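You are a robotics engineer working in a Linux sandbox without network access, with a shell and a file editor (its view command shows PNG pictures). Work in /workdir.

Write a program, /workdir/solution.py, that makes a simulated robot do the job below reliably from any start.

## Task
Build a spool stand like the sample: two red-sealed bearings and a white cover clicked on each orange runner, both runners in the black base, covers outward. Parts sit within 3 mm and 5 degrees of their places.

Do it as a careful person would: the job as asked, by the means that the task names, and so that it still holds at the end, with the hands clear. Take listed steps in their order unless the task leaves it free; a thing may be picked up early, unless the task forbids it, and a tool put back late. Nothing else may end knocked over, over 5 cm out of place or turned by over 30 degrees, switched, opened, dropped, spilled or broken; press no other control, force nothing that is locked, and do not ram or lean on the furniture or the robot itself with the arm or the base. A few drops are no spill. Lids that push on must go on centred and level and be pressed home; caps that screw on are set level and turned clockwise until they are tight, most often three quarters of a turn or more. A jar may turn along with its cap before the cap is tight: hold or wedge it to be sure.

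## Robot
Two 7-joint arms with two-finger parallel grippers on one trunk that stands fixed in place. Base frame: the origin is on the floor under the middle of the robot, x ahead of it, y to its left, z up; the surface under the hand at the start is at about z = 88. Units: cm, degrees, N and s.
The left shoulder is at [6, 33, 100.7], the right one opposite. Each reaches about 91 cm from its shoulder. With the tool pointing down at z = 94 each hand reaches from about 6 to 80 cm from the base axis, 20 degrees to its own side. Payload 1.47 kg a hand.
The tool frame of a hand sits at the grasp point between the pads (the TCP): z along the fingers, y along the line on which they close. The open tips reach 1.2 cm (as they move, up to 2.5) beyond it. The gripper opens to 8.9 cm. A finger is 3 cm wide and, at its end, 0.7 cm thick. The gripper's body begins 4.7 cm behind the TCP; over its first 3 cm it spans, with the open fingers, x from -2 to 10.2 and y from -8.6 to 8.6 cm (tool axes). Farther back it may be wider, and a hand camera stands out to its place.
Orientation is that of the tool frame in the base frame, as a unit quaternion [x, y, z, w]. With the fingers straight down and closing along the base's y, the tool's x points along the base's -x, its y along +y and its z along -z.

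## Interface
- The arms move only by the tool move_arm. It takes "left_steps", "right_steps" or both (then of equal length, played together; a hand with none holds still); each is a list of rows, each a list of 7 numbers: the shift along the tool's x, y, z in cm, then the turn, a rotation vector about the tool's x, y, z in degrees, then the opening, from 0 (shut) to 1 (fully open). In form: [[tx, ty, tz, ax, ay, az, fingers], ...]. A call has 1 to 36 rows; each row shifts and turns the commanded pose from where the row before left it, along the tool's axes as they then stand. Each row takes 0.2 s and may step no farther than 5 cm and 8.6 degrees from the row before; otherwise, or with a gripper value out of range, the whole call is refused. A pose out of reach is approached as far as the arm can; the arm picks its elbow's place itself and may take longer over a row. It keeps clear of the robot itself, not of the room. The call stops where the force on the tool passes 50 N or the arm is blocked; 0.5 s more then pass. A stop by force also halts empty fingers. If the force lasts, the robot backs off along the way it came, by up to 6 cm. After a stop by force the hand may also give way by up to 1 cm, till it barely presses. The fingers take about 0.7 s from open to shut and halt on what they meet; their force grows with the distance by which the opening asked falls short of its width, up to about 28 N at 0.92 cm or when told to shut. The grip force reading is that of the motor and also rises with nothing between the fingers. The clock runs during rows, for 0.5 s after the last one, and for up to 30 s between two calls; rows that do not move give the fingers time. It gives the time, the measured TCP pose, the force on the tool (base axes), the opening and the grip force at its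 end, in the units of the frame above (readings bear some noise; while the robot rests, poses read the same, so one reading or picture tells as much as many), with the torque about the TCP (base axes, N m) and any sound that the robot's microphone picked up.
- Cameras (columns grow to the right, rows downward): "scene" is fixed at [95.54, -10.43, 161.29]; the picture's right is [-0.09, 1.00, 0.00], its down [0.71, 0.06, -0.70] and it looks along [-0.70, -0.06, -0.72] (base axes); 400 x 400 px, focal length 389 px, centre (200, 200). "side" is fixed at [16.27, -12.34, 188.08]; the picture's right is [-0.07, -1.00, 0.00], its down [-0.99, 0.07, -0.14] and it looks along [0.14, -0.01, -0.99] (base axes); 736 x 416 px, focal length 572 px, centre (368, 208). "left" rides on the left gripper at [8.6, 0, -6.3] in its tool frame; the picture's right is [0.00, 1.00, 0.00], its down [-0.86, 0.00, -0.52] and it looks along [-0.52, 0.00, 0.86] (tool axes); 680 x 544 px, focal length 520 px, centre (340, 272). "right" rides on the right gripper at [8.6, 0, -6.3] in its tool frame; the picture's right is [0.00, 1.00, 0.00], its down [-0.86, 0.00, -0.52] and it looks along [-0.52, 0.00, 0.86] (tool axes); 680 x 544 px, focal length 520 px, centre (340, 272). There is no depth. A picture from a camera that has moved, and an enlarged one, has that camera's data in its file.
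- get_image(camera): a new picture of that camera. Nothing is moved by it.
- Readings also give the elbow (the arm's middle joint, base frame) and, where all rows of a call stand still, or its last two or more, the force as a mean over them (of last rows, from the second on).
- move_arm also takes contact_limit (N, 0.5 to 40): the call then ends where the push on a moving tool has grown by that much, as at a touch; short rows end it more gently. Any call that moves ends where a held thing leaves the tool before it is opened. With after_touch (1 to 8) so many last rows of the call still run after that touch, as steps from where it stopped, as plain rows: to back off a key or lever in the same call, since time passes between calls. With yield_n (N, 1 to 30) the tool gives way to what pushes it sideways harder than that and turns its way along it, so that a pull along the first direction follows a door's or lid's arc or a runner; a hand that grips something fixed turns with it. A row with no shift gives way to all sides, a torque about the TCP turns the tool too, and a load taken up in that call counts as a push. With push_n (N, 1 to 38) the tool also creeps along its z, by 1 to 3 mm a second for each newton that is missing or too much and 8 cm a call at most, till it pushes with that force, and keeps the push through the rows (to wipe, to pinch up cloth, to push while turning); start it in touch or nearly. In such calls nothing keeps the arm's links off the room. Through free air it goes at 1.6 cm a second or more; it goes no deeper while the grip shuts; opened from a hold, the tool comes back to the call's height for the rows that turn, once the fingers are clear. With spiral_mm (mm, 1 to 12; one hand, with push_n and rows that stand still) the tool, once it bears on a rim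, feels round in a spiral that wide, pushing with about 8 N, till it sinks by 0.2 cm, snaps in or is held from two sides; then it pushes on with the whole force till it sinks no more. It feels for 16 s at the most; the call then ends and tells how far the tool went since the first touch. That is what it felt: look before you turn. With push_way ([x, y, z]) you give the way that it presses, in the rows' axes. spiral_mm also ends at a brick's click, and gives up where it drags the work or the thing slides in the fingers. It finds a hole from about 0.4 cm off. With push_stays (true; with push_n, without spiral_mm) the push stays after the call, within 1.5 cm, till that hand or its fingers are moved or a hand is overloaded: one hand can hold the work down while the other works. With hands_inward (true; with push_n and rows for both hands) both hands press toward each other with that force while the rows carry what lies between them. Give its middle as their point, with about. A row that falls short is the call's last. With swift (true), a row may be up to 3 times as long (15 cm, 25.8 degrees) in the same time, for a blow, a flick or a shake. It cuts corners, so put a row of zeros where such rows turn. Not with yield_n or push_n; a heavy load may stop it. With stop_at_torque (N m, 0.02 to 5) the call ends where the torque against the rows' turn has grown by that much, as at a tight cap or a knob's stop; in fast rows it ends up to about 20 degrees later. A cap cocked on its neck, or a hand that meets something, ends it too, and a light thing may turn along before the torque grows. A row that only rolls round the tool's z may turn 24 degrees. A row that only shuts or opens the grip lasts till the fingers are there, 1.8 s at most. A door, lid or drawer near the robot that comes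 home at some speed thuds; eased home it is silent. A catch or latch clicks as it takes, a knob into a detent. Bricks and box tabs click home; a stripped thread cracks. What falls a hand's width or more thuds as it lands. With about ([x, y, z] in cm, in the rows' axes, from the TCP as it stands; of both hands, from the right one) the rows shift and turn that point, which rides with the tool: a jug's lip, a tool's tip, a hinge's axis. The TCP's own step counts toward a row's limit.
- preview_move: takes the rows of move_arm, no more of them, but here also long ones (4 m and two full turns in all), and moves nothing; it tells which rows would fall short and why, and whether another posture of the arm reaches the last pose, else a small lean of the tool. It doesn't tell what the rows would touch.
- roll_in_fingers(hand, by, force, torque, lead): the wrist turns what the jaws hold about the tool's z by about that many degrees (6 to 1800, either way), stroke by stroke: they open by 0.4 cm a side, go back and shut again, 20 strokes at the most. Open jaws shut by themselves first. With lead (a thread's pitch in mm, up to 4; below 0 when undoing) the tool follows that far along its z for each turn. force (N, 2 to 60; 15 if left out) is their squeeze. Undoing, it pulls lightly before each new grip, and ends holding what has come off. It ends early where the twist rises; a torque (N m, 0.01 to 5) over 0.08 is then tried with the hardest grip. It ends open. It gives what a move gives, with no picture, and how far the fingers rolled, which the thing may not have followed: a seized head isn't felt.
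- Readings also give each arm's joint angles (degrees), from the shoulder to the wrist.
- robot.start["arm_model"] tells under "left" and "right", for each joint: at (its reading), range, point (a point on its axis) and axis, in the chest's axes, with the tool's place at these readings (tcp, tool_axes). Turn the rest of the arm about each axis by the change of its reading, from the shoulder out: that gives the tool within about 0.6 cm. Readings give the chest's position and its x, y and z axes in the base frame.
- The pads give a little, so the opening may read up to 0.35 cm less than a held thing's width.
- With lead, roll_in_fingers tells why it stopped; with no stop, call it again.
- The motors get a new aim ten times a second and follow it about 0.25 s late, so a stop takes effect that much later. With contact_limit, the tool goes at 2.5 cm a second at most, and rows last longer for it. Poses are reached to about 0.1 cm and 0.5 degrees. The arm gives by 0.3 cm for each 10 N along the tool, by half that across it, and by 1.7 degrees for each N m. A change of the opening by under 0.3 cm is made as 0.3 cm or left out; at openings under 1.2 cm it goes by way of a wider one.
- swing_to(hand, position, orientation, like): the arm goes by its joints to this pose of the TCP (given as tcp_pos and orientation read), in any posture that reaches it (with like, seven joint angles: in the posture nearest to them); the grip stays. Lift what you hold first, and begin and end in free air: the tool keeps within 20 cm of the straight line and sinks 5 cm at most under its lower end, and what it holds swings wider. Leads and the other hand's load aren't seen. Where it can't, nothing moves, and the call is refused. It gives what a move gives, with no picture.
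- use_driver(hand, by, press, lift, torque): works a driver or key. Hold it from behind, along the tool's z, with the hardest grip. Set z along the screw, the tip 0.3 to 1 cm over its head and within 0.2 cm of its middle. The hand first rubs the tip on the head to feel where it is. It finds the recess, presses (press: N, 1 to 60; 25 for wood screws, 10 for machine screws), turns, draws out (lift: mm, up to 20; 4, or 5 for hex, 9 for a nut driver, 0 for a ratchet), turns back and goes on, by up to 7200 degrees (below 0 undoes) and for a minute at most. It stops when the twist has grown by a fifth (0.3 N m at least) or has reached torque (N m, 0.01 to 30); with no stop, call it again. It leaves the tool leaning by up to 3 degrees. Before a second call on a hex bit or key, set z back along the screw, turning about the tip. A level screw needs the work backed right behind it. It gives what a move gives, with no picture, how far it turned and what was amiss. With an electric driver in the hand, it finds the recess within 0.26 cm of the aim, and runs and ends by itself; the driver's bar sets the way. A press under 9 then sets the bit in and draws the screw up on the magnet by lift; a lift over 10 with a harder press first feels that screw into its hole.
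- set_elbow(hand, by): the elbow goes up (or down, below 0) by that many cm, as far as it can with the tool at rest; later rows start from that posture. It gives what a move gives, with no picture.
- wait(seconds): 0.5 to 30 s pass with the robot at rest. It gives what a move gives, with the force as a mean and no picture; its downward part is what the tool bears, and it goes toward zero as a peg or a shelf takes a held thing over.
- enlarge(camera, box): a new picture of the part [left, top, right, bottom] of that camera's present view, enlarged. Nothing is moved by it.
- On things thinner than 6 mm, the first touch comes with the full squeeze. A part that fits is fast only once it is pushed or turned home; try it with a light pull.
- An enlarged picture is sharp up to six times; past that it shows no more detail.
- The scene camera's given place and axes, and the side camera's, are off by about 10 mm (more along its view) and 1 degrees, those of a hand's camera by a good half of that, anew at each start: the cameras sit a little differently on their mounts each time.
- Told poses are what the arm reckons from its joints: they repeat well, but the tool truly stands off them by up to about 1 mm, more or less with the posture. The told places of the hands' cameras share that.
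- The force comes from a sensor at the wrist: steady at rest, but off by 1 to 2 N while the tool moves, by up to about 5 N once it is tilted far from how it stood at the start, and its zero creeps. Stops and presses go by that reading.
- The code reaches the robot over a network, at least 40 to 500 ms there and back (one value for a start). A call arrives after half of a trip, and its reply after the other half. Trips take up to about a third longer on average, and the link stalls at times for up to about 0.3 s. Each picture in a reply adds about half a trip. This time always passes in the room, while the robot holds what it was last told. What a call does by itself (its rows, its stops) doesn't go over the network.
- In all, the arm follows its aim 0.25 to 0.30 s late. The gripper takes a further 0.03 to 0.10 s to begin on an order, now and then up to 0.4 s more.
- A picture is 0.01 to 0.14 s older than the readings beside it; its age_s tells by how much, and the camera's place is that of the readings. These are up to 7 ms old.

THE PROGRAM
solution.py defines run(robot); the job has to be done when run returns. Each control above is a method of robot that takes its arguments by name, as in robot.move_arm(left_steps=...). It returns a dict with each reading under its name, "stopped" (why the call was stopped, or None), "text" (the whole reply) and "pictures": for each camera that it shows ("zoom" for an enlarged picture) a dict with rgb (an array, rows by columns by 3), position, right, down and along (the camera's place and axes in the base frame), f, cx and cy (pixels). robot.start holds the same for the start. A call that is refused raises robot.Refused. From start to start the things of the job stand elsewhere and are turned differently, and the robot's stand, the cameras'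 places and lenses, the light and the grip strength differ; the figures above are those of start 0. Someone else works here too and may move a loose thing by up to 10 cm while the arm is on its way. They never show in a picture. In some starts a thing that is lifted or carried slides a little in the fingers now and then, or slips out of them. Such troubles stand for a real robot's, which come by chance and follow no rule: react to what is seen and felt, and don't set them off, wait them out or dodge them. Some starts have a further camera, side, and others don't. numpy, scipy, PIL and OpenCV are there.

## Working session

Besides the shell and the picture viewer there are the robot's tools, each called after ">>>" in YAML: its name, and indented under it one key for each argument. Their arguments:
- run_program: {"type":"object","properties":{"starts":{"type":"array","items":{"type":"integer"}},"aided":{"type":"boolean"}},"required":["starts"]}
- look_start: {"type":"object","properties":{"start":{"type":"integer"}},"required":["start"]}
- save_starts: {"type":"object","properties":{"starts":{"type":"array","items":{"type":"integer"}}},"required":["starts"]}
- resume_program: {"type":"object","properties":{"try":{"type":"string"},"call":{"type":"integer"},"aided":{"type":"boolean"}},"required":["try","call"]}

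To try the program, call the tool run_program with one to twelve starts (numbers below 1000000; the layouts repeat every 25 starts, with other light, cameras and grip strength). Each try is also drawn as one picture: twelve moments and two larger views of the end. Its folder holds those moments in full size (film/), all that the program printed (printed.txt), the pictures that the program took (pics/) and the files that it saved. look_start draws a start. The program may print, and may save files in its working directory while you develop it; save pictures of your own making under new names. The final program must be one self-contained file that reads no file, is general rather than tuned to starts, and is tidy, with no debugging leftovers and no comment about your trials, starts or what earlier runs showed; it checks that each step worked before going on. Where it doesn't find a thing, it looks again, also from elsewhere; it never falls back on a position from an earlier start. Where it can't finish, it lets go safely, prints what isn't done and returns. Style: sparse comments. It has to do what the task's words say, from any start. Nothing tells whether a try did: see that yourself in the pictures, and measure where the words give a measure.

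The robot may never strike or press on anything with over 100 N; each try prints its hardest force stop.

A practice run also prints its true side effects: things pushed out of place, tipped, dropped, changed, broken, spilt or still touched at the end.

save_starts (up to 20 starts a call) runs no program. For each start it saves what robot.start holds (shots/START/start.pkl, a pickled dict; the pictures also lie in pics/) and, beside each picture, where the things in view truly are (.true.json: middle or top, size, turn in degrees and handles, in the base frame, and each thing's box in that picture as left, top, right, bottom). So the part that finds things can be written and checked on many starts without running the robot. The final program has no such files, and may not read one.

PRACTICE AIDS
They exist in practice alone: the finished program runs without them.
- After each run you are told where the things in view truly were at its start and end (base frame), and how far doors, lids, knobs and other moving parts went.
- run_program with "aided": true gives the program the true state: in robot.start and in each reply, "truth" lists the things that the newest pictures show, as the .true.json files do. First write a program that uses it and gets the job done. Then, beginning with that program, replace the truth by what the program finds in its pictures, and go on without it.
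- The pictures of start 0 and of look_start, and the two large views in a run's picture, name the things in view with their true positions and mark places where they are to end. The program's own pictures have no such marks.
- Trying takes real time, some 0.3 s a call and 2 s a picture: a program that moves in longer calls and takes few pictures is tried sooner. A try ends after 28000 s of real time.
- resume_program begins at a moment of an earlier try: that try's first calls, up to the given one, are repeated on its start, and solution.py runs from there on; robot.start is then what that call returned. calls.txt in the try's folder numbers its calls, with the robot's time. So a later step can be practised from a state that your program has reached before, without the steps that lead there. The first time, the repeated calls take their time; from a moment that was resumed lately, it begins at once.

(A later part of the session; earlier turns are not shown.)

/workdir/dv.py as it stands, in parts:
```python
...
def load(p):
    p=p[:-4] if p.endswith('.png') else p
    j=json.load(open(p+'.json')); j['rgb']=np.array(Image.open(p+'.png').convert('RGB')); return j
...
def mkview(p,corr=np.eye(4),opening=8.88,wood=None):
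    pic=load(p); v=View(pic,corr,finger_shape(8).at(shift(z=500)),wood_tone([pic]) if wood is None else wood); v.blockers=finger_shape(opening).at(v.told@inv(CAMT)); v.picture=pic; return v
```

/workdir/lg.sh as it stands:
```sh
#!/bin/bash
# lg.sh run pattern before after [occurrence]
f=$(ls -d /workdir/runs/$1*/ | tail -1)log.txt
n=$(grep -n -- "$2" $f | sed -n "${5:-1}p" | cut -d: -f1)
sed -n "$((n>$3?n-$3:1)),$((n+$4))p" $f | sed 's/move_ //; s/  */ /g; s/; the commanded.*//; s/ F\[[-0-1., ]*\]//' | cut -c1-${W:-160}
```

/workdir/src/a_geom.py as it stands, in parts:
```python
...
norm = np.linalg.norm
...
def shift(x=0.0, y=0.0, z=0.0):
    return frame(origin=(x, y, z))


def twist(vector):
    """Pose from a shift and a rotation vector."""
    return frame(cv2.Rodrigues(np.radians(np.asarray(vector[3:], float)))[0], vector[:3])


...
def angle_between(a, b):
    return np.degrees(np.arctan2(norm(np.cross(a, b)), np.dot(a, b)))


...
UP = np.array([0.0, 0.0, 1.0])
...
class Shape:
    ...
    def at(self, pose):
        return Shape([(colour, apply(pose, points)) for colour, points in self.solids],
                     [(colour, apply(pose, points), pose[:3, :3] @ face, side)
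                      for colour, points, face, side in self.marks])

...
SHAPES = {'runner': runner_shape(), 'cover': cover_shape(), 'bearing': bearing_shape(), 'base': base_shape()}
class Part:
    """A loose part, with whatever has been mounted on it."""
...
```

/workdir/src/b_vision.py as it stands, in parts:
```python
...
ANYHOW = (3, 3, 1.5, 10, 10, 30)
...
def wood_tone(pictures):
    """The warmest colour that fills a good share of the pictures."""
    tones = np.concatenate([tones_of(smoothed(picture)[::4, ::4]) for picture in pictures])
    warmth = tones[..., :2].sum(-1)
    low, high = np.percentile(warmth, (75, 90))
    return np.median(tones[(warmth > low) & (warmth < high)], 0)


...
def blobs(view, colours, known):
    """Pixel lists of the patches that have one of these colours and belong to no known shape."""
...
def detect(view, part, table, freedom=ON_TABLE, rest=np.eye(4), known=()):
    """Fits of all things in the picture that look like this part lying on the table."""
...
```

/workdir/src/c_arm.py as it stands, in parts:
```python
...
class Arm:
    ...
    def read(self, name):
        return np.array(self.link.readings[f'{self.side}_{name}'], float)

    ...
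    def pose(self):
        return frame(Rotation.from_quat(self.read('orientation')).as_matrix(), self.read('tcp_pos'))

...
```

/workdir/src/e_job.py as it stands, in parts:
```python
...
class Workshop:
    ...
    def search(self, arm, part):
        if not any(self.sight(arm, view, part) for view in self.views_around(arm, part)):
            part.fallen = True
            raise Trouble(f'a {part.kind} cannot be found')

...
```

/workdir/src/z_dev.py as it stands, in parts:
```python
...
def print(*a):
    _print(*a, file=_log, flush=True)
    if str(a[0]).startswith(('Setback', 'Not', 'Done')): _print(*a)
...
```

View /workdir/v/m.png

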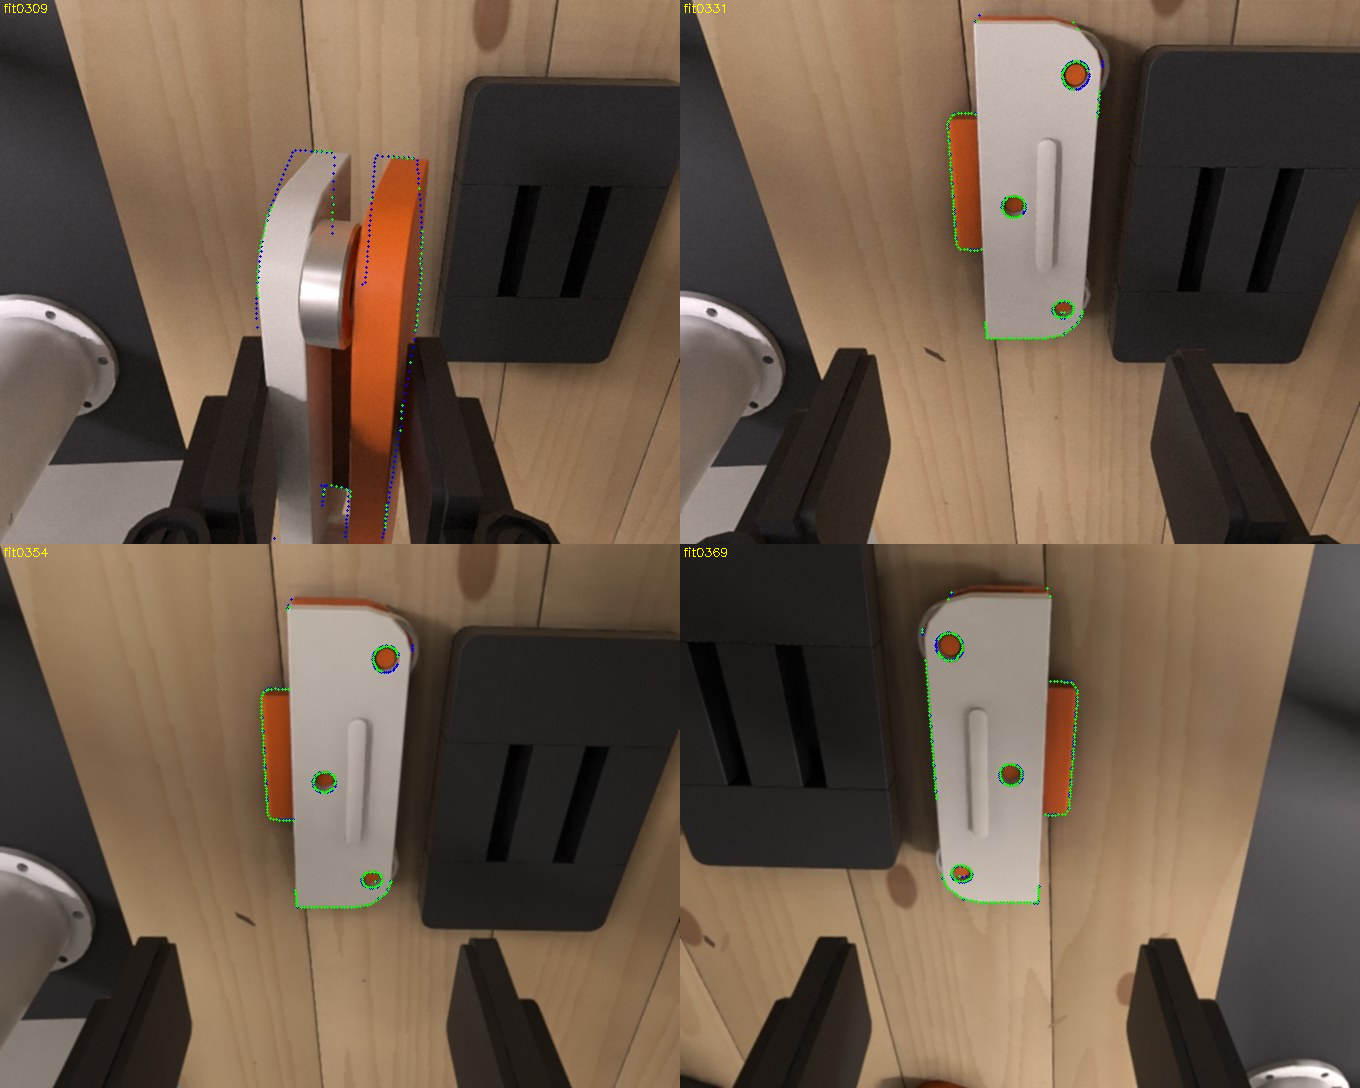

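```bash
cd /workdir && cat > t19.py <<'EOF'
import glob,re,collections
st=collections.defaultdict(list)
for f in sorted(glob.glob('runs/01[5-9]*/log.txt')+glob.glob('runs/020*/log.txt')):
    cur=None
    for l in open(f):
        if l.startswith('> mount'):
            t=l.split(); kind='runner' if 'slot' in l else 'bearing' if 'axle' in l else 'cover'
            cur=[f[5:-8],t[2],l.split('(')[1].split(')')[0],[]]; st[kind].append(cur)
        elif l.startswith('  gap') and cur: cur[3].append(float(l.split()[1]))
for k,v in st.items():
    v=[c for c in v if c[3]]
    print(k,len(v),collections.Counter(len(c[3]) for c in v))
    for c in v:
        if len(c[3])>1: print('   ',c)
EOF
python t19.py | cut -c1-150
```

```text
bearing 198 Counter({1: 197, 2: 1})
    ['018_start1021', 'L', '56.55,11.00,87.95 y85.3 t0.0', [1.449, 0.073]]
cover 88 Counter({1: 87, 2: 1})
    ['019_start1015', 'R', '58.47,0.65,88.01 y-86.1 t0.0', [0.475, 0.137]]
runner 99 Counter({1: 86, 2: 7, 4: 2, 5: 2, 3: 1, 6: 1})
    ['015_start0', 'R', '40.09,-16.34,88.00 y85.8 t0.0', [1.202, 1.295, 0.074]]
    ['015_start13', 'R', '63.04,-11.87,88.03 y120.7 t0.0', [1.239, 0.125]]
    ['015_start14', 'R', '59.17,-8.19,88.09 y177.6 t0.0', [1.22, 0.14]]
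    ['016_start1004', 'R', '60.56,-9.90,88.00 y90.4 t0.0', [1.407, 0.096]]
    ['018_start1012', 'R', '65.09,-18.04,88.01 y127.5 t0.0', [1.311, 1.33, 1.325, 0.176]]
    ['018_start1013', 'R', '63.00,-12.00,87.98 y120.4 t0.0', [1.365, 0.038]]
    ['018_start1022', 'R', '63.48,-5.47,88.00 y93.2 t0.0', [1.403, 2.352, 1.35, 1.245, 0.05]]
    ['019_start1021', 'R', '66.44,-10.67,87.88 y106.0 t0.0', [1.743, 0.144]]
    ['019_start3005', 'R', '65.05,-18.01,88.01 y55.4 t0.0', [1.241, 0.068]]
    ['020_start1016', 'R', '56.01,-5.77,88.03 y-177.3 t0.0', [1.272, 1.236, 1.204, 1.222, 1.247, 1.263]]
    ['020_start1016', 'R', '55.59,-6.14,88.02 y-179.0 t0.0', [1.246, 1.204, 1.216, 0.055]]
    ['020_start3011', 'R', '65.38,-12.21,88.11 y93.6 t0.0', [1.289, 0.181]]
    ['020_start3013', 'R', '63.11,-11.85,88.01 y120.7 t0.0', [1.306, 1.293, 1.333, 1.273, 0.138]]
```

```bash
cd /workdir && grep "cam " runs/021_start1030/log.txt; cat > t20.py <<'EOF'
from dv import *
import re
l=[x for x in open('runs/021_start1030/log.txt') if x.startswith('  cam')][0]
v=[float(x) for x in re.findall(r'-?\d+\.\d*',l)]
corr=twist(v[:6]); print(v)
ims=[]
for n in ('082','084','086','089','092'):
    view=mkview(f'runs/021_start1030/pics/{n}_left',corr)
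    p=Part('bearing',shift(58.15,3.75,88)); p.fallen=True
    for lift in (0,1.5):
        for f in detect(view,p,88+lift,ANYHOW):
            if norm(f.pose[:2,3]-(58,3.8))<3: print(n,lift,f.pose[:3,3],round(angle_between(f.pose[:3,2],UP),1),round(f.score,2),f.count)
    ims.append(np.uint8(view.likeness['red']*255))
cv2.imwrite('v/m.png',np.hstack(ims[:3]))
EOF
python t20.py
```

```text
  cam [-0.15 -0.2   0.62] [-0.7   0.54  0.7 ] table 88.058
  cam [-0.01 -0.04  0.57] [-0.38 -0.4  -0.21] table 88.0
[-0.15, -0.2, 0.62, -0.7, 0.54, 0.7, 88.058]
082 0 [58.23   3.873 89.813] 26.8 1.0 92
082 1.5 [58.249  3.839 89.876] 27.0 1.0 92
084 0 [57.994  3.959 87.419] 1.3 1.0 79
084 1.5 [58.008  3.955 87.864] 2.2 0.96 77
086 0 [58.269  3.771 89.946] 27.4 1.0 86
086 1.5 [58.281  3.765 89.966] 27.5 1.0 86
089 0 [58.002  3.998 87.459] 0.2 1.0 79
089 1.5 [58.005  4.002 87.909] 0.1 0.96 77
092 0 [58.281  3.766 89.981] 27.1 1.0 109
092 1.5 [58.284  3.767 89.987] 27.2 1.0 109
```

View /workdir/v/m.png

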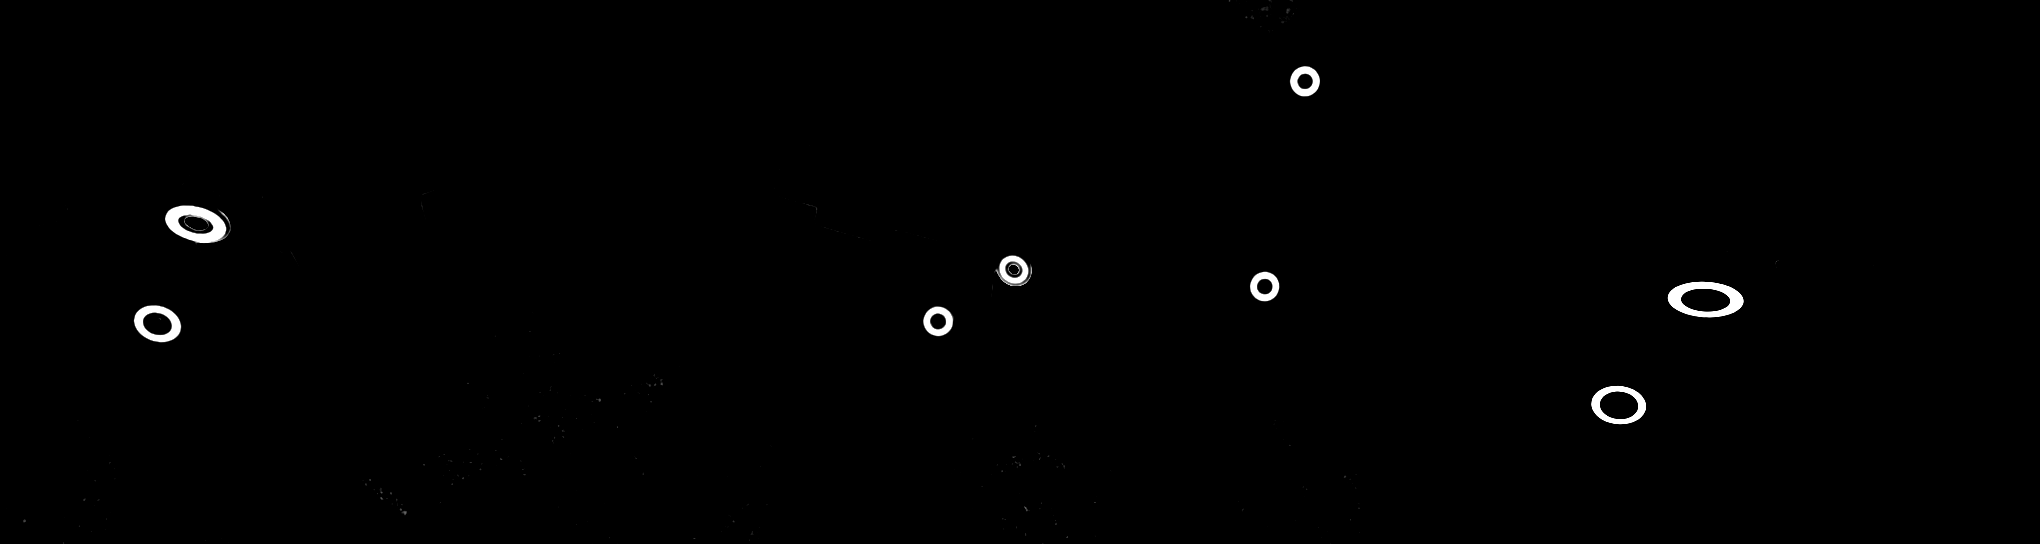

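```bash
cd /workdir && python - <<'EOF'
import cv2,numpy as np
im=cv2.imread('runs/021_start1030/floor.png',0)[::-1,::-1]/16
np.set_printoptions(linewidth=200,precision=1,suppress=True)
i=lambda x:int((x-5)*4)+2; j=lambda y:int((y+70)*4)+2
print(np.array([[im[i(x),j(y)] for y in range(-2,10)] for x in range(54,63)]))
EOF
grep -n "fit#67" -B3 -A6 runs/021_start1030/log.txt | cut -c1-150; grep -n "edge" runs/021_start1030/log.txt | tail -1 | cut -c1-500
```

```text
[[1.6 0.8 0.8 0.8 0.8 0.  0.  0.  0.  0.  0.7 0.7]
 [1.6 2.2 1.6 1.6 1.6 0.8 0.8 0.8 0.  0.  0.7 0.7]
 [1.6 1.6 1.6 1.6 0.8 0.8 0.8 0.  0.  0.  0.  0. ]
 [0.8 0.8 0.8 0.8 0.8 0.8 0.8 0.  0.  0.  0.  0. ]
 [0.  0.  0.8 0.8 0.8 0.8 0.8 0.  0.  0.  0.  0. ]
 [0.  0.  0.  0.  0.  0.  0.  0.  0.  0.  0.  0. ]
 [0.  0.  0.  0.  0.  0.  0.  0.  0.  0.  0.8 0.8]
 [0.  0.  0.  0.  0.  0.  0.  0.  0.  0.  0.8 0.8]
 [0.  0.  0.  0.  0.  0.  0.  0.  0.  0.  0.8 0.8]]
66-> search L bearing(58.15,3.75,88.00 y14.5 t0.0)
67-      #64 140.0 move_ l (54.00,3.79,114.15 y-0.2 t149.1) F[0.8, -0.9, -0.2] w8.88 j7=45 e31,130   
68-      #66 142.6 move_ l (56.96,4.58,95.29 y-29.3 t179.9) F[0.0, -0.3, -0.4] w8.88 j7=1 e26,126   
69:    fit#67 refit (57.99,3.96,87.43 y0.0 t1.3) d[0. 0. 0.][-0.  0.  0.] s0.00 n0
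70:    fit#67 refit (57.99,3.96,88.06 y0.0 t0.0) d[-0.  0.  0.][0. 0. 0.] s0.00 n0
71-> search L bearing(57.99,3.96,87.43 y0.0 t1.3)
72-      #68 145.0 move_ l (53.83,3.97,114.20 y0.1 t148.8) F[0.8, -0.8, -0.2] w8.88 j7=46 e31,130   
73-> pick L bearing(54.64,9.07,88.00 y0.0 t0.0) grip(w2.20 lean0 x0.0)
74-      #70 146.9 move_ l (53.84,3.98,114.18 y0.1 t148.9) F[0.8, -0.7, -0.2] w3.29 j7=46 e31,130   
75-      #71 149.2 move_ l (53.59,9.63,95.86 y-29.9 t179.7) F[-0.1, -0.3, -0.4] w3.29 j7=-4 e28,128   
76-    fit#72 refit (54.62,9.06,88.01 y0.0 t0.0) d[-0.02 -0.    0.01][0. 0. 0.] s1.00 n107
41:  edge 43.0 base(80.08,-11.05,88.00 y55.6 t0.0) runner(54.78,-0.02,88.00 y-95.6 t0.0) cover(51.50,-32.99,88.00 y-67.7 t0.0) runner(61.63,14.34,88.00 y-106.7 t0.0) cover(73.00,-22.57,88.00 y157.3 t0.0) bearing(65.30,-1.13,88.00 y0.0 t0.0) bearing(56.60,-12.78,88.00 y0.0 t0.0) bearing(54.64,9.07,88.00 y0.0 t0.0) bearing(70.05,-15.64,88.00 y0.0 t0.0)
```

```bash
cd /workdir && cat > t20.py <<'EOF'
from dv import *
import re
ls=[x for x in open('runs/021_start1030/log.txt') if x.startswith('  cam')]
v=[float(x) for x in re.findall(r'-?\d+\.\d*',ls[0])]
corr=twist(v[:6])
wood=wood_tone([load(f'runs/021_start1030/pics/{n}_left') for n in ('000','013','016')])
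ims=[]
for n in ('082','084','086','089','092'):
    view=mkview(f'runs/021_start1030/pics/{n}_left',corr,wood=wood); wood=view.wood
    p=Part('bearing',shift(58.15,3.75,88)); p.fallen=True
    print(n,wood,[len(b) for b in blobs(view,('red',),())])
    for f in detect(view,p,88.058,ANYHOW):
        if norm(f.pose[:2,3]-(58,3.8))<3: print(n,f.pose[:3,3],round(angle_between(f.pose[:3,2],UP),1),round(f.score,2),f.count)
    known=[SHAPES['bearing'].at(shift(54.64,9.07,88))]
    print('  known',[f.pose[:3,3] for f in detect(view,p,88.058,ANYHOW,np.eye(4),known)])
    ims.append(np.uint8(view.likeness['red']*255))
EOF
python t20.py
```

```text
082 [0.158 0.231 4.94 ] [1392, 839]
082 [58.231  3.871 89.816] 26.8 1.0 92
  known [array([58.231,  3.871, 89.816])]
084 [0.17  0.257 4.822] [530, 728, 492, 495]
084 [57.994  3.959 87.437] 1.3 1.0 79
  known [array([ 70.316, -15.781,  87.756]), array([57.994,  3.959, 87.437]), array([ 56.573, -12.955,  87.729])]
086 [0.158 0.229 4.886] [4817, 1139]
  known []
089 [0.169 0.256 4.905] [516, 641, 499, 504]
089 [58.002  3.997 87.48 ] 0.2 1.0 79
  known [array([ 70.31 , -15.701,  87.79 ]), array([58.002,  3.997, 87.48 ]), array([ 56.588, -12.898,  87.739])]
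092 [0.16  0.229 4.9  ] [4706, 1722]
092 [58.281  3.766 89.981] 27.1 1.0 109
  known [array([58.281,  3.766, 89.981])]
```

```bash
cd /workdir && cat > t21.py <<'EOF'
import glob,re,collections
rows=[]
for f in sorted(glob.glob('runs/01[3-9]*/log.txt')+glob.glob('runs/02*/log.txt')):
    L=open(f).read().split('\n'); step=''; t0=0
    for i,l in enumerate(L):
        if l.startswith('> '): step=l.split()[1]; k=0
        if l.startswith('      #'): k=k+1 if step else 0
        if 'slipped' in l and not any('FORCED' in x for x in L[i-4:i]):
            mv=[x for x in L[i-8:i] if x.startswith('      #')]
            z=re.search(r'\(([-\d.]+),([-\d.]+),([-\d.]+)',mv[-1]).groups()
            rows.append((l.split()[2],step,k,float(z[2]),f[5:-8],'left the tool' in mv[-1]))
for r in sorted(rows): print(*r)
print(len(glob.glob('runs/01[3-9]*/log.txt')+glob.glob('runs/02*/log.txt')))
EOF
python t21.py | awk '{printf "%s | ", $0; if (NR%2==0) print ""}'
```

```text
a mount 3 93.66 013_start3 True | base pick 6 92.15 021_start1033 True | 
base put_down 2 93.95 016_start1003 True | bearing mount 1 93.98 021_start1033 True | 
bearing mount 2 96.39 016_start1006 True | bearing mount 2 96.95 021_start1029 True | 
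bearing mount 2 97.33 019_start1016 True | bearing mount 2 97.39 019_start1021 True | 
bearing mount 2 97.62 019_start3002 True | bearing mount 2 98.18 014_start3 True | 
bearing mount 2 98.33 019_start3009 True | bearing mount 2 98.62 013_start3 True | 
bearing mount 2 98.67 021_start1029 True | bearing mount 2 98.68 021_start1028 True | 
bearing mount 2 99.41 016_start1008 True | bearing mount 2 99.53 015_start19 True | 
bearing mount 3 93.56 015_start22 True | bearing mount 3 93.65 016_start1008 True | 
bearing mount 3 93.66 013_start3 True | bearing mount 3 101.01 020_start1017 True | 
bearing put_down 1 100.93 014_start3 True | bearing put_down 2 104.05 015_start0 True | 
cover mount 2 96.23 020_start3009 True | cover mount 2 96.87 015_start19 True | 
cover mount 2 96.88 014_start9 True | cover mount 2 97.65 015_start18 True | 
cover mount 2 99.85 016_start1007 True | cover mount 4 92.99 020_start3009 True | 
cover pick 7 92.93 019_start3012 False | cover put_down 1 93.28 019_start3003 True | 
cover put_down 2 94.01 020_start3003 True | runner pick 7 92.93 020_start3009 True | 
runner pick 7 92.94 020_start1021 True | runner pick 7 93.61 021_start1029 True | 
runner put_down 1 92.98 020_start3009 True | runner put_down 1 93.05 018_start1021 True | 
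runner put_down 2 94.01 018_start1013 True | runner put_down 2 94.07 018_start1021 True | 
runner put_down 3 92.76 020_start1024 True | runner put_down 3 93.89 020_start1016 True | 
85 | 
```

```bash
cd /workdir && n=$(grep -n "runner cannot be found" runs/021_start1035/log.txt | head -1| cut -d: -f1); sed -n "$((n-22)),\$p" runs/021_start1035/log.txt | grep "^>\|Setback\|FORCED\|fit#\|TOUCH\|sits" | sed 's/move_ //; s/  */ /g; s/; the commanded.*//; s/ d\[.*\] s/ s/' | cut -c1-110 | head -48; echo; W=200 ./lg.sh 021_start1017 "fell short" 7 3
```

```text
 #321 552.2 r (62.93,-17.43,93.13 y90.6 t179.5) F[-0.1, 0.0, 0.7] w2.71 j7=-72 e-30,125 8 TOUCH 
 #322 554.8 r (62.91,-17.40,93.12 y90.7 t179.3) F[-0.1, -0.2, 1.0] w2.69 j7=-72 e-30,125 14 TOUCH 
 fit#326 refit (65.18,-17.99,88.08 y90.6 t0.0) s0.76 n408
 fit#326 refit (65.18,-18.00,88.05 y90.6 t0.0) s0.77 n407
 sits slot 2 True s0.79 n213 d[ 0.04 -0.05 0.07]1.4
> stand_up runner(54.30,2.38,88.09 y-94.7 t0.0)
> pick L runner(54.30,2.38,88.09 y-94.7 t0.0) grip(w4.05 lean0 x-4.2)
 fit#330 refit (54.35,2.49,88.10 y-95.3 t0.0) s0.89 n167
> search L runner(54.30,2.38,88.09 y-94.7 t0.0)
Setback: a runner cannot be found.
> find runner(54.30,2.38,88.09 y-94.7 t0.0)
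> search L runner(54.30,2.38,88.09 y-94.7 t0.0)
 fit#351 refit (64.10,-17.13,93.79 y90.2 t90.5) s0.00 n0
> search L runner(64.10,-17.13,93.79 y90.2 t90.5)
> straighten runner(63.64,-19.03,87.21 y-90.0 t157.6)
 fit#364 refit (63.64,-19.03,87.21 y-90.0 t157.6) s0.00 n0
 fit#366 refit (63.64,-19.03,87.21 y-90.0 t157.6) s0.00 n0
 fit#368 refit (54.20,2.44,87.84 y-94.7 t1.2) s0.00 n0
 fit#368 refit (54.23,2.42,88.01 y-94.7 t0.0) s0.00 n0
> pick R runner(54.20,2.44,87.84 y-94.7 t1.2) grip(w4.87 lean0 x-0.0)
 fit#371 refit (54.28,2.36,88.06 y-94.7 t0.6) s0.91 n226
 fit#371 refit (54.30,2.35,88.02 y-94.7 t0.0) s0.92 n226
 fit#371 refit (54.30,2.36,88.06 y-94.7 t0.0) s0.91 n224
> put_aside R
> put_down R (54.18,2.96,88.01 y-139.5 t0.0)
 #379 695.1 r (55.06,1.96,90.41 y40.3 t178.8) F[-0.1, 0.2, 0.6] w4.83 j7=5 e-26,123 3 TOUCH 
> find runner(54.18,2.96,88.01 y-139.5 t0.0)
> search L runner(54.18,2.96,88.01 y-139.5 t0.0)
 fit#390 refit (64.07,-17.03,94.13 y90.2 t92.0) s0.00 n0
> search L runner(64.07,-17.03,94.13 y90.2 t92.0)
Setback: a runner cannot be found.
> find runner(64.07,-17.03,94.13 y90.2 t92.0)
> search R runner(64.07,-17.03,94.13 y90.2 t92.0)
 fit#410 refit (54.19,2.96,88.09 y-139.7 t0.5) s0.98 n330
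 fit#410 refit (54.18,2.94,88.03 y-139.7 t0.0) s0.96 n325
 fit#410 refit (54.19,2.95,88.07 y-139.7 t0.0) s0.97 n327
> stand_up runner(54.19,2.95,88.07 y-139.7 t0.0)
> pick L runner(54.19,2.95,88.07 y-139.7 t0.0) grip(w4.05 lean0 x-4.2)
 fit#414 refit (54.28,3.06,88.09 y-140.2 t0.0) s0.90 n174
> search L runner(54.19,2.95,88.07 y-139.7 t0.0)
Setback: a runner cannot be found.
> find runner(54.19,2.95,88.07 y-139.7 t0.0)
> search L runner(54.19,2.95,88.07 y-139.7 t0.0)
 fit#435 refit (64.08,-17.09,94.00 y90.3 t91.9) s0.00 n0
> search L runner(64.08,-17.09,94.00 y90.3 t91.9)
Setback: a runner cannot be found.
> find runner(64.08,-17.09,94.00 y90.3 t91.9)
> search R runner(64.08,-17.09,94.00 y90.3 t91.9)

 #279 517.7 l (33.28,10.41,100.02 y21.6 t179.8) F[0.0, 0.4, 0.7] w5.96 j7=74 e43,129 
 fit#280 refit (33.87,12.10,88.00 y-158.2 t0.0) d[ 0.03 -0.04 0.05][ 0. 0. -0.06] s0.96 n214
 #281 519.7 l (33.28,10.41,100.02 y21.5 t179.8) F[-0.1, 0.3, 0.7] w5.14 j7=74 e43,129 
 #282 520.9 l (30.67,8.66,95.40 y22.0 t179.6) F[-0.1, 0.5, 0.4] w5.14 j7=78 e42,129 
 #283 523.8 l (30.71,8.64,90.32 y22.0 t179.6) F[0.1, 0.4, 0.5] w5.14 j7=78 e40,129 7 
 #284 525.4 l (30.72,8.61,90.37 y22.0 t179.8) F[0.3, 0.0, 1.2] w3.96 j7=78 e40,130 
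 #285 526.4 l (30.71,8.71,92.11 y22.0 t179.7) F[0.2, 0.6, -0.5] w3.96 j7=78 e41,129 stopped in row 3 (left hand): the held thing left the tool
Setback: the left hand fell short.
 #286 527.7 l (30.66,8.76,94.95 y22.0 t179.7) F[0.2, 0.4, -0.4] w3.96 j7=78 e42,129 
> put_aside L
> put_down L (37.49,15.16,87.99 y157.0 t0.0)
```

```bash
cd /workdir && wc -l src/*.py && cat src/f_build.py
```

```text
   250 src/a_geom.py
   371 src/b_vision.py
   325 src/c_arm.py
   175 src/d_table.py
   501 src/e_job.py
   428 src/f_build.py
   124 src/z_dev.py
  2174 total
ENGAGEMENT = {'bearing': PEG_TOP - BEARING_SEAT, 'cover': PEG_TOP - COVER_SEAT, 'runner': TONGUE}
SEATS_FOR = {'bearing': ('axle 1', 'axle 2'), 'cover': ('cover',), 'runner': ('slot 1', 'slot 2'), 'base': ()}
NUDGES = ((0, 0), (0, 0), (0.09, 0), (-0.09, 0), (0, 0.09), (0, -0.09))
SEATED = (0.15, 0.15, 0.15, 1.5, 1.5, 1.5)
EXTRA_CARRY = 3.0
PATIENCE = 30


def seat_tools(seat):
    """Poses of the hand, in the runner's frame, that bring a bearing or the cover to its seat."""
    if seat == 'cover':
        height = COVER_SEAT + FINGER_GAP + tip_reach(WIDTH)
        return [shift(0, WIDTH / 2, height) @ turn(z=flip) @ DOWN for flip in (0, 180)]
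    above, side = raised(SEATS[seat], FINGER_GAP + tip_reach(2 * BEARING_RADIUS)), np.sign(SEATS[seat][0, 3])
    return [above @ turn(z=side * slant + flip) @ DOWN for slant in (22, 40) for flip in (0, 180)]


def empty_seats(holder):
    seats = SEATS_FOR['runner'] if holder.kind == 'base' else SEATS_FOR['bearing'] + SEATS_FOR['cover']
    return [seat for seat in seats if seat not in holder.mounted]


def joints_made(part):
    return part.fastened + sum(1 + joints_made(item) for item in part.mounted.values())


class Builder(Workshop):
    """The steps of the assembly."""

    @property
    def base(self):
        return self.all('base')[0]

    @property
    def taker(self):
        """The hand that sets the runners into the base."""
        return self.nearest_arm(self.base)

    # -- where the work is done

    def seat_effort(self, arm, pose, seat, relief):
        opening = 4.8 if seat == 'cover' else 3.2
        return min(self.effort(arm, pose @ tool, opening, relief) for tool in seat_tools(seat))

    def cover_effort(self, arm, runner, grip):
        return self.effort(arm, runner.pose @ SEATS['cover'] @ grip.tool, grip.opening, self.relief(runner))

    def place_runner(self, runner):
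        """Carries a runner to a better spot if that saves trouble later."""
        giver, ends = self.other(self.taker), end_grips(runner)
        stock = {kind: sorted(self.all(kind), key=lambda part: norm(part.centre - runner.centre))
                 for kind in ('bearing', 'cover')}
        hands = {'cover': self.arms}
        for seat in empty_seats(runner):
            item = stock['cover' if seat == 'cover' else 'bearing'].pop(0)
            hands[seat] = [arm for arm in self.arms if self.takes(arm, item)] or self.arms

        def suits(pose, relief):
            cost = min(EXTRA_CARRY, *(self.effort(giver, pose @ grip.tool, grip.opening, relief) for grip in ends))
            for seat, able in hands.items():
                cost += min(self.seat_effort(arm, pose, seat, relief) + EXTRA_CARRY * (arm not in able)
                            for arm in self.arms)
            return cost

        staying = suits(runner.pose, self.relief(runner))
        points = apply(runner.pose, runner.shape.points)
        if self.reserved and Relief(self.floor, self.reserved).room(points).min() < 0.5:
            staying += 2 * EXTRA_CARRY
        worth_it = staying > (BLOCKED + EXTRA_CARRY if runner.mounted else EXTRA_CARRY)
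        return worth_it and self.relocate(runner, self.arms, suits, staying - 1.0)

    def base_effort(self, pose, relief):
        edges = [edge_grip(0, flip) for flip in (0, 180)]
        return max(min(self.effort(self.taker, pose @ SEATS[slot] @ edge, 3.4, relief) for edge in edges)
                   for slot in empty_seats(self.base))

    def base_lanes(self):
        """Ways along which the base could be slid into reach, each with the shape that it would sweep."""
        base, shoulder = self.base, self.taker.chain.shoulder
        for swerve in (0, -20, 20, -40, 40):
            step = apply(turn(z=heading(shoulder - base.centre) + swerve), (1, 0, 0))
            for distance in range(2, 32):
                if norm((base.centre + distance * step - shoulder)[:2]) < 64:
                    points = apply(base.pose, SHAPES['base'].points)
                    yield distance * step, Shape([('black', np.vstack([points, points + distance * step]))])
                    break

    def place_base(self):
        base = self.base
        if self.relocate(base, [self.taker], self.base_effort, BLOCKED):
            return
        if self.base_effort(base.pose, Relief(self.floor, [])) < np.inf:
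            return self.slide_free(base)
        relief = self.relief(base)
        way, _ = max(self.base_lanes(), key=lambda lane: min(relief.room(footprint(lane[1].points, 0.5)).min(), 1.5))
        self.drag(self.taker, base, way)

    def bring_near(self, arm, items, runner):
        """Carries one of the items to where this hand can take it for the runner."""
        def suits(pose, relief):
            return min((self.effort(arm, pose @ grip.tool, grip.opening, relief) for grip in grips), default=np.inf)

        items = sorted(items, key=lambda item: norm(item.centre - runner.centre))
        for item in items:
            grips = grips_for(item)[::4] if item.kind == 'bearing' else [
                grip for grip in grips_for(item)[:6] if self.cover_effort(arm, runner, grip) < BLOCKED]
            if self.relocate(item, [arm], suits):
                return
        self.slide_free(items[0])

    # -- mounting

    def attach(self, holder, seat, item):
        self.parts.remove(item)
        holder.mounted[seat], item.lost = item, False

    def detach(self, holder, seat):
        item = holder.mounted.pop(seat)
        item.pose = holder.pose @ SEATS[seat]
        item.lost = item.fallen = True
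        self.parts.append(item)

    def sits(self, view, holder, seat, item):
        """Whether the picture shows the item on this seat; None where the seat is out of sight."""
        around = Part(holder.kind)
        around.mounted = {name: other for name, other in holder.mounted.items() if name != seat}
        view, place, shape = view.behind([around.shape.at(holder.pose)]), holder.pose @ SEATS[seat], item.shape
        for search in (0.1, 0.25):
            fit = Fit(view, shape, place, item.limited(SEATED), search=search)
            off = inv(place) @ fit.pose
            if fit.score > 0.45 and norm(apply(off, shape.centre) - shape.centre) < 0.3 and norm(rotvec(off)) < 5:
                return True
        return False if view.share_seen(shape, place) > 0.6 else None

    def confirm(self, arm, holder, seat):
        item = holder.mounted[seat]
        for _ in range(2):
            view = self.inspect(arm, arm.aim, holder)
            if view and self.sits(view, holder, seat, item):
                return
        self.detach(holder, seat)
        raise Trouble(f'a {item.kind} does not sit where it should')

    def aim_at(self, arm, holder, tool):
        """Measures the holder for the hand's pose `tool` in its frame, following it if it has moved."""
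        for _ in range(3):
            view = self.inspect(arm, holder.pose @ tool, holder)
            if view:
                break
            if self.effort(arm, holder.pose @ tool, arm.opening + 0.8, self.relief(holder, arm.load)) > BLOCKED:
                raise Trouble(f'the {holder.kind} has moved out of reach')
        else:
            raise Trouble(f'the {holder.kind} cannot be made out')
        self.check_bearings(view, holder)

    def check_bearings(self, view, holder):
        for seat, item in list(holder.mounted.items()):
            if item.kind == 'bearing' and self.sits(view, holder, seat, item) is False:
                self.detach(holder, seat)
                raise Trouble('a bearing has left its axle')

    def mount(self, arm, holder, seat, spin=0):
        """Lowers the held part onto its seat, and lets go once it is down."""
        part, place = arm.load, SEATS[seat] @ turn(z=spin)
        engagement = ENGAGEMENT[part.kind]

        def tool(above, nudge=(0, 0)):
            return raised(holder.pose @ shift(*nudge) @ place, above) @ inv(arm.hold)

        self.link.snapped = False
        for nudge in NUDGES:
            self.aim_at(arm, holder, place @ inv(arm.hold))
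            self.measure_hold(arm)
            try:
                self.travel(arm, tool(engagement + 0.9), settle=2)
            except Hindered:
                arm.move(self.lifted(arm, arm.aim, arm.aim[2, 3] + 3))
                continue
            self.measure_hold(arm)
            arm.move_exactly(tool(engagement + 0.2, nudge))
            arm.move(tool(-0.5, nudge), pace=0.15, touch=8)
            gap = (arm.pose - tool(0))[2, 3]
            if self.link.snapped or -0.3 < gap < engagement - 0.27:
                break
            arm.move(raised(arm.aim, 2.5))
        else:
            arm.fail(tool(0), f'cannot get the {part.kind} onto its seat')
        if part.kind == 'runner' or gap > 0.2:
            arm.move(raised(arm.aim, -1.2), pace=0.15, touch=14)
        arm.release(0.7)
        self.attach(holder, seat, part)
        arm.move(self.lifted(arm, arm.aim, arm.aim[2, 3] + 4.5))
        self.confirm(arm, holder, seat)

    def fit_out(self, runner, seat):
        """Puts a bearing or a cover on the runner, or brings one a step nearer to that."""
        relief = self.relief(runner)
        efforts = {arm: self.seat_effort(arm, runner.pose, seat, relief) for arm in self.arms}
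        able = [arm for arm in self.arms if efforts[arm] < BLOCKED]
        if not able:
            return self.slide_free(runner)
        items = self.all('cover' if seat == 'cover' else 'bearing')
        options = []
        for arm, item in itertools.product(able, items):
            way = 0.5 * self.parked(arm) + norm(item.centre - runner.centre) / 30
            for cost, grip in self.takes(arm, item):
                seating = self.cover_effort(arm, runner, grip) if seat == 'cover' else efforts[arm]
                if seating < BLOCKED:
                    options.append((cost + way + seating, arm, item, grip))
        if not options:
            return self.bring_near(min(able, key=efforts.get), items, runner)
        _, arm, item, grip = min(options, key=lambda option: option[0])
        self.pick(arm, item, grip)
        spin, relief = 0, self.relief(runner, item)
        if item.kind == 'bearing':
            tool = min(seat_tools(seat), key=lambda tool: self.effort(arm, runner.pose @ tool, 3.2, relief))
            spin = heading(tool[:3, 0]) - heading(inv(arm.hold)[:3, 0])
        self.mount(arm, runner, seat, spin)

    def click_cover(self, runner):
        """Presses on the cover's rib with the shut fingers until it snaps."""
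        relief = self.relief(runner)
        tools = [shift(0, 2.15, THICKNESS + tip_reach(0)) @ turn(z=yaw) @ DOWN for yaw in (0, 180, 90, -90)]
        arm, tool = min(itertools.product(self.arms, tools), key=lambda way: (
            self.effort(way[0], runner.pose @ way[1], 0.0, relief) + norm(runner.pose @ way[1] - way[0].aim) / 20))
        for pace in (0.15, 0.15, 0.3):
            if self.link.snapped:
                break
            self.aim_at(arm, runner, tool)
            arm.set_opening(0)
            self.travel(arm, raised(runner.pose @ tool, 1.0))
            if arm.move(raised(arm.aim, -1.6), pace=0.15, touch=4)['stopped']:
                arm.press(pace)
            arm.move(raised(runner.pose @ tool, 3))
        if not self.link.snapped:
            self.detach(runner, 'cover')
            self.parts[-1].lost = False
            raise Trouble('a cover does not snap on')
        runner.fastened = True
        self.inspect(arm, arm.aim, runner)

    # -- from hand to hand

    def best_meeting(self, part, arm, grip, edge):
        """A pose of the part in the air, and its cost, for this arm's grip and the other one's grip on the edge.

        The part is rolled so that each hand leans to its own side.
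        """
        relief = self.relief(part)
        edge_up = np.array([0, -arm.sign, 1]) / np.sqrt(2)
        face_up = -np.sign(grip.tool[2, 2]) * np.array([0, arm.sign, 1]) / np.sqrt(2)
        rolled = frame(np.column_stack([np.cross(edge_up, face_up), edge_up, face_up]))

        def rest(pose):
            return (self.effort(arm, pose @ grip.tool, grip.opening, relief)
                    + self.effort(self.other(arm), pose @ edge, 4.5, relief))

        options = []
        for x, y in itertools.product(np.arange(max(self.floor.edge + 10, 42), 64, 4), range(-16, 13, 4)):
            for swing in (0, -25, 25, -45, 45):
                cost = abs(swing) / 60 + abs(y + 2) / 20 + abs(x - 52) / 25 + max(7 - relief.room((x, y)), 0) / 5
                pose = shift(x, y, TABLE + 7.5) @ turn(z=swing) @ rolled
                options.append((cost, functools.partial(rest, pose), pose))
        return cheapest(options, BLOCKED, 120)

    def hand_over(self, giver, taker, meeting, grip, width):
        part = giver.load
        self.measure_hold(giver)
        self.travel(giver, meeting @ inv(giver.hold), settle=2)
        self.measure_hold(giver)
        taker.set_opening(width + 2.0)
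        self.travel(taker, part.pose @ grip @ shift(z=-8), alone=False, settle=2)
        try:
            giver.check_load()
            self.measure_hold(giver)
            fit = best_fit(self.view(taker), part.shape, [part.pose], (0.3, 0.3, 0.3, 0.5, 0.5, 0.5), search=0.5)
            tool = (fit.pose if fit.score > 0.5 else part.pose) @ grip
            taker.move(tool @ shift(z=-4.5))
            taker.approach(tool, settle=1)
            taker.take(part, inv(grip), width)
        except Trouble:
            taker.back_off(8)
            raise
        giver.release(1.6)
        giver.back_off(8)
        self.park(giver)
        taker.check_load()

    def free_ends(self, part, arm):
        """Carries the part to where this hand can take it by either end."""
        ends = end_grips(part)

        def suits(pose, relief):
            efforts = [self.effort(arm, pose @ grip.tool, grip.opening, relief) for grip in ends]
            return max(min(efforts[0::2]), min(efforts[1::2]), min(efforts[:2]), min(efforts[2:]))

        if not self.relocate(part, [arm], suits):
            self.slide_free(part)

    def stand_up(self, runner):
        """Passes a finished runner to the hand that sets it upright into the base."""
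        base, taker = self.base, self.taker
        giver = self.other(taker)
        if self.base_effort(base.pose, self.relief(base)) > 2 * EXTRA_CARRY:
            return self.place_base()
        options = []
        for grip, slot, flip in itertools.product(end_grips(runner), empty_seats(base), (0, 180)):
            edge = edge_grip(-0.7 * np.sign(grip.tool[0, 3]), flip)
            cost = (self.effort(giver, runner.pose @ grip.tool, grip.opening, self.relief(runner))
                    + self.effort(taker, base.pose @ SEATS[slot] @ edge, 3.4, self.relief(runner, base)))
            meeting, more = self.best_meeting(runner, giver, grip, edge) if cost < BLOCKED else (None, 0)
            if meeting is not None:
                options.append((cost + more, grip, slot, edge, meeting))
        if not options:
            return self.free_ends(runner, giver)
        _, grip, slot, edge, meeting = min(options, key=lambda option: option[0])
        self.pick(giver, runner, grip)
        self.hand_over(giver, taker, meeting, edge, THICKNESS)
        self.mount(taker, base, slot)

    def turn_over(self, part):
        """Passes a part that lies face down to the other hand, which lays it down on its other face."""
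        options = []
        for arm, grip, flip in itertools.product(self.arms, end_grips(part), (0, 180)):
            edge = edge_grip(-0.7 * np.sign(grip.tool[0, 3]), flip, PLATE)
            cost = self.effort(arm, part.pose @ grip.tool, grip.opening, self.relief(part))
            meeting, more = self.best_meeting(part, arm, grip, edge) if cost < BLOCKED else (None, 0)
            if meeting is not None:
                options.append((cost + more, arm, grip, edge, meeting))
        if not options:
            return self.free_ends(part, self.nearest_arm(part))
        _, arm, grip, edge, meeting = min(options, key=lambda option: option[0])
        self.pick(arm, part, grip)
        self.hand_over(arm, self.other(arm), meeting, edge, PLATE)
        self.put_aside(self.other(arm))

    # -- setbacks

    def find(self, part):
        """Looks for a part that is not where it was: on the seats near by, then on the table."""
        arm = self.nearest_arm(part)
        arm.set_opening(FULL_OPENING)
        tool = turn(z=heading(part.centre - arm.chain.shoulder) + 180) @ DOWN
        for holder in self.all('base' if part.kind == 'runner' else 'runner') if part.fallen else []:
            seats = [seat for seat in SEATS_FOR[part.kind] if seat in empty_seats(holder)
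                     and norm((apply(holder.pose @ SEATS[seat], SHAPES[part.kind].centre) - part.centre)[:2]) < 3]
            if seats and not holder.lost:
                self.travel(arm, self.look_pose(arm, tool, holder), settle=2)
                view = self.view(arm)
                for seat in seats:
                    if self.sits(view, holder, seat, part):
                        return self.attach(holder, seat, part)
        try:
            self.search(arm, part)
        except Trouble:
            if part.mounted and not part.fastened:
                self.detach(part, list(part.mounted)[-1])
            raise
        view = part.fallen and self.inspect(arm, tool, part)
        if view and part.pose[2, 2] > 0 and not part.fastened:
            self.check_bearings(view, part)

    def straighten(self, part):
        takes = self.any_takes(part)
        if not takes:
            return self.slide_free(part)
        _, arm, grip = min(takes, key=lambda take: take[0])
        self.pick(arm, part, grip)
        self.put_aside(arm)

    # -- the whole

    def next_step(self):
        for arm in self.arms:
            if arm.load:
                return self.put_aside(arm)
        for part in reversed(self.parts):
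            if part.askew and not part.lost and part.kind != 'bearing':
                return self.straighten(part)
        for part in reversed(self.parts):
            if part.lost:
                return self.find(part)
        for part in self.parts:
            if part.pose[2, 2] < 0 and not part.fastened:
                return self.turn_over(part)
        runners = sorted(self.all('runner'), key=lambda runner: (-len(runner.mounted), runner.centre[0]))
        for runner in runners:
            if not runner.fastened:
                if not self.place_runner(runner):
                    seats = empty_seats(runner)
                    self.fit_out(runner, seats[0]) if seats else self.click_cover(runner)
                return
        self.reserved = []
        self.stand_up(runners[0])

    def build(self):
        self.explore()
        if self.base_effort(self.base.pose, self.relief(self.base)) == np.inf:
            self.reserved = [swept for _, swept in self.base_lanes()][:1]
        most = idle = 0
        while self.all('runner'):
            try:
                self.next_step()
            except Trouble as trouble:
                print(f'Setback: {trouble}.')
                idle += 2
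                self.retreat()
            made = sum(map(joints_made, self.parts))
            most, idle = max(most, made), 0 if made > most else idle + 1
            if idle > PATIENCE:
                raise Trouble('the work no longer gets on')

    def left_undone(self):
        if len(self.parts) + sum(map(joints_made, self.parts)) < sum(NEEDED.values()):
            return 'nothing has been assembled'
        loose = [f'{len(self.all(kind))} {kind}(s) not mounted' for kind in ENGAGEMENT if self.all(kind)]
        return ', '.join(loose + ['a cover not clicked on' for runner in self.all('runner')
                                  if 'cover' in runner.mounted and not runner.fastened])


def run(robot):
    builder = Builder(robot)
    try:
        builder.build()
    except Trouble as trouble:
        print(f'Not finished, as {trouble}: {builder.left_undone()}.')
    for arm in sorted(builder.arms, key=lambda arm: arm.load is not None):
        builder.let_go(arm)
```

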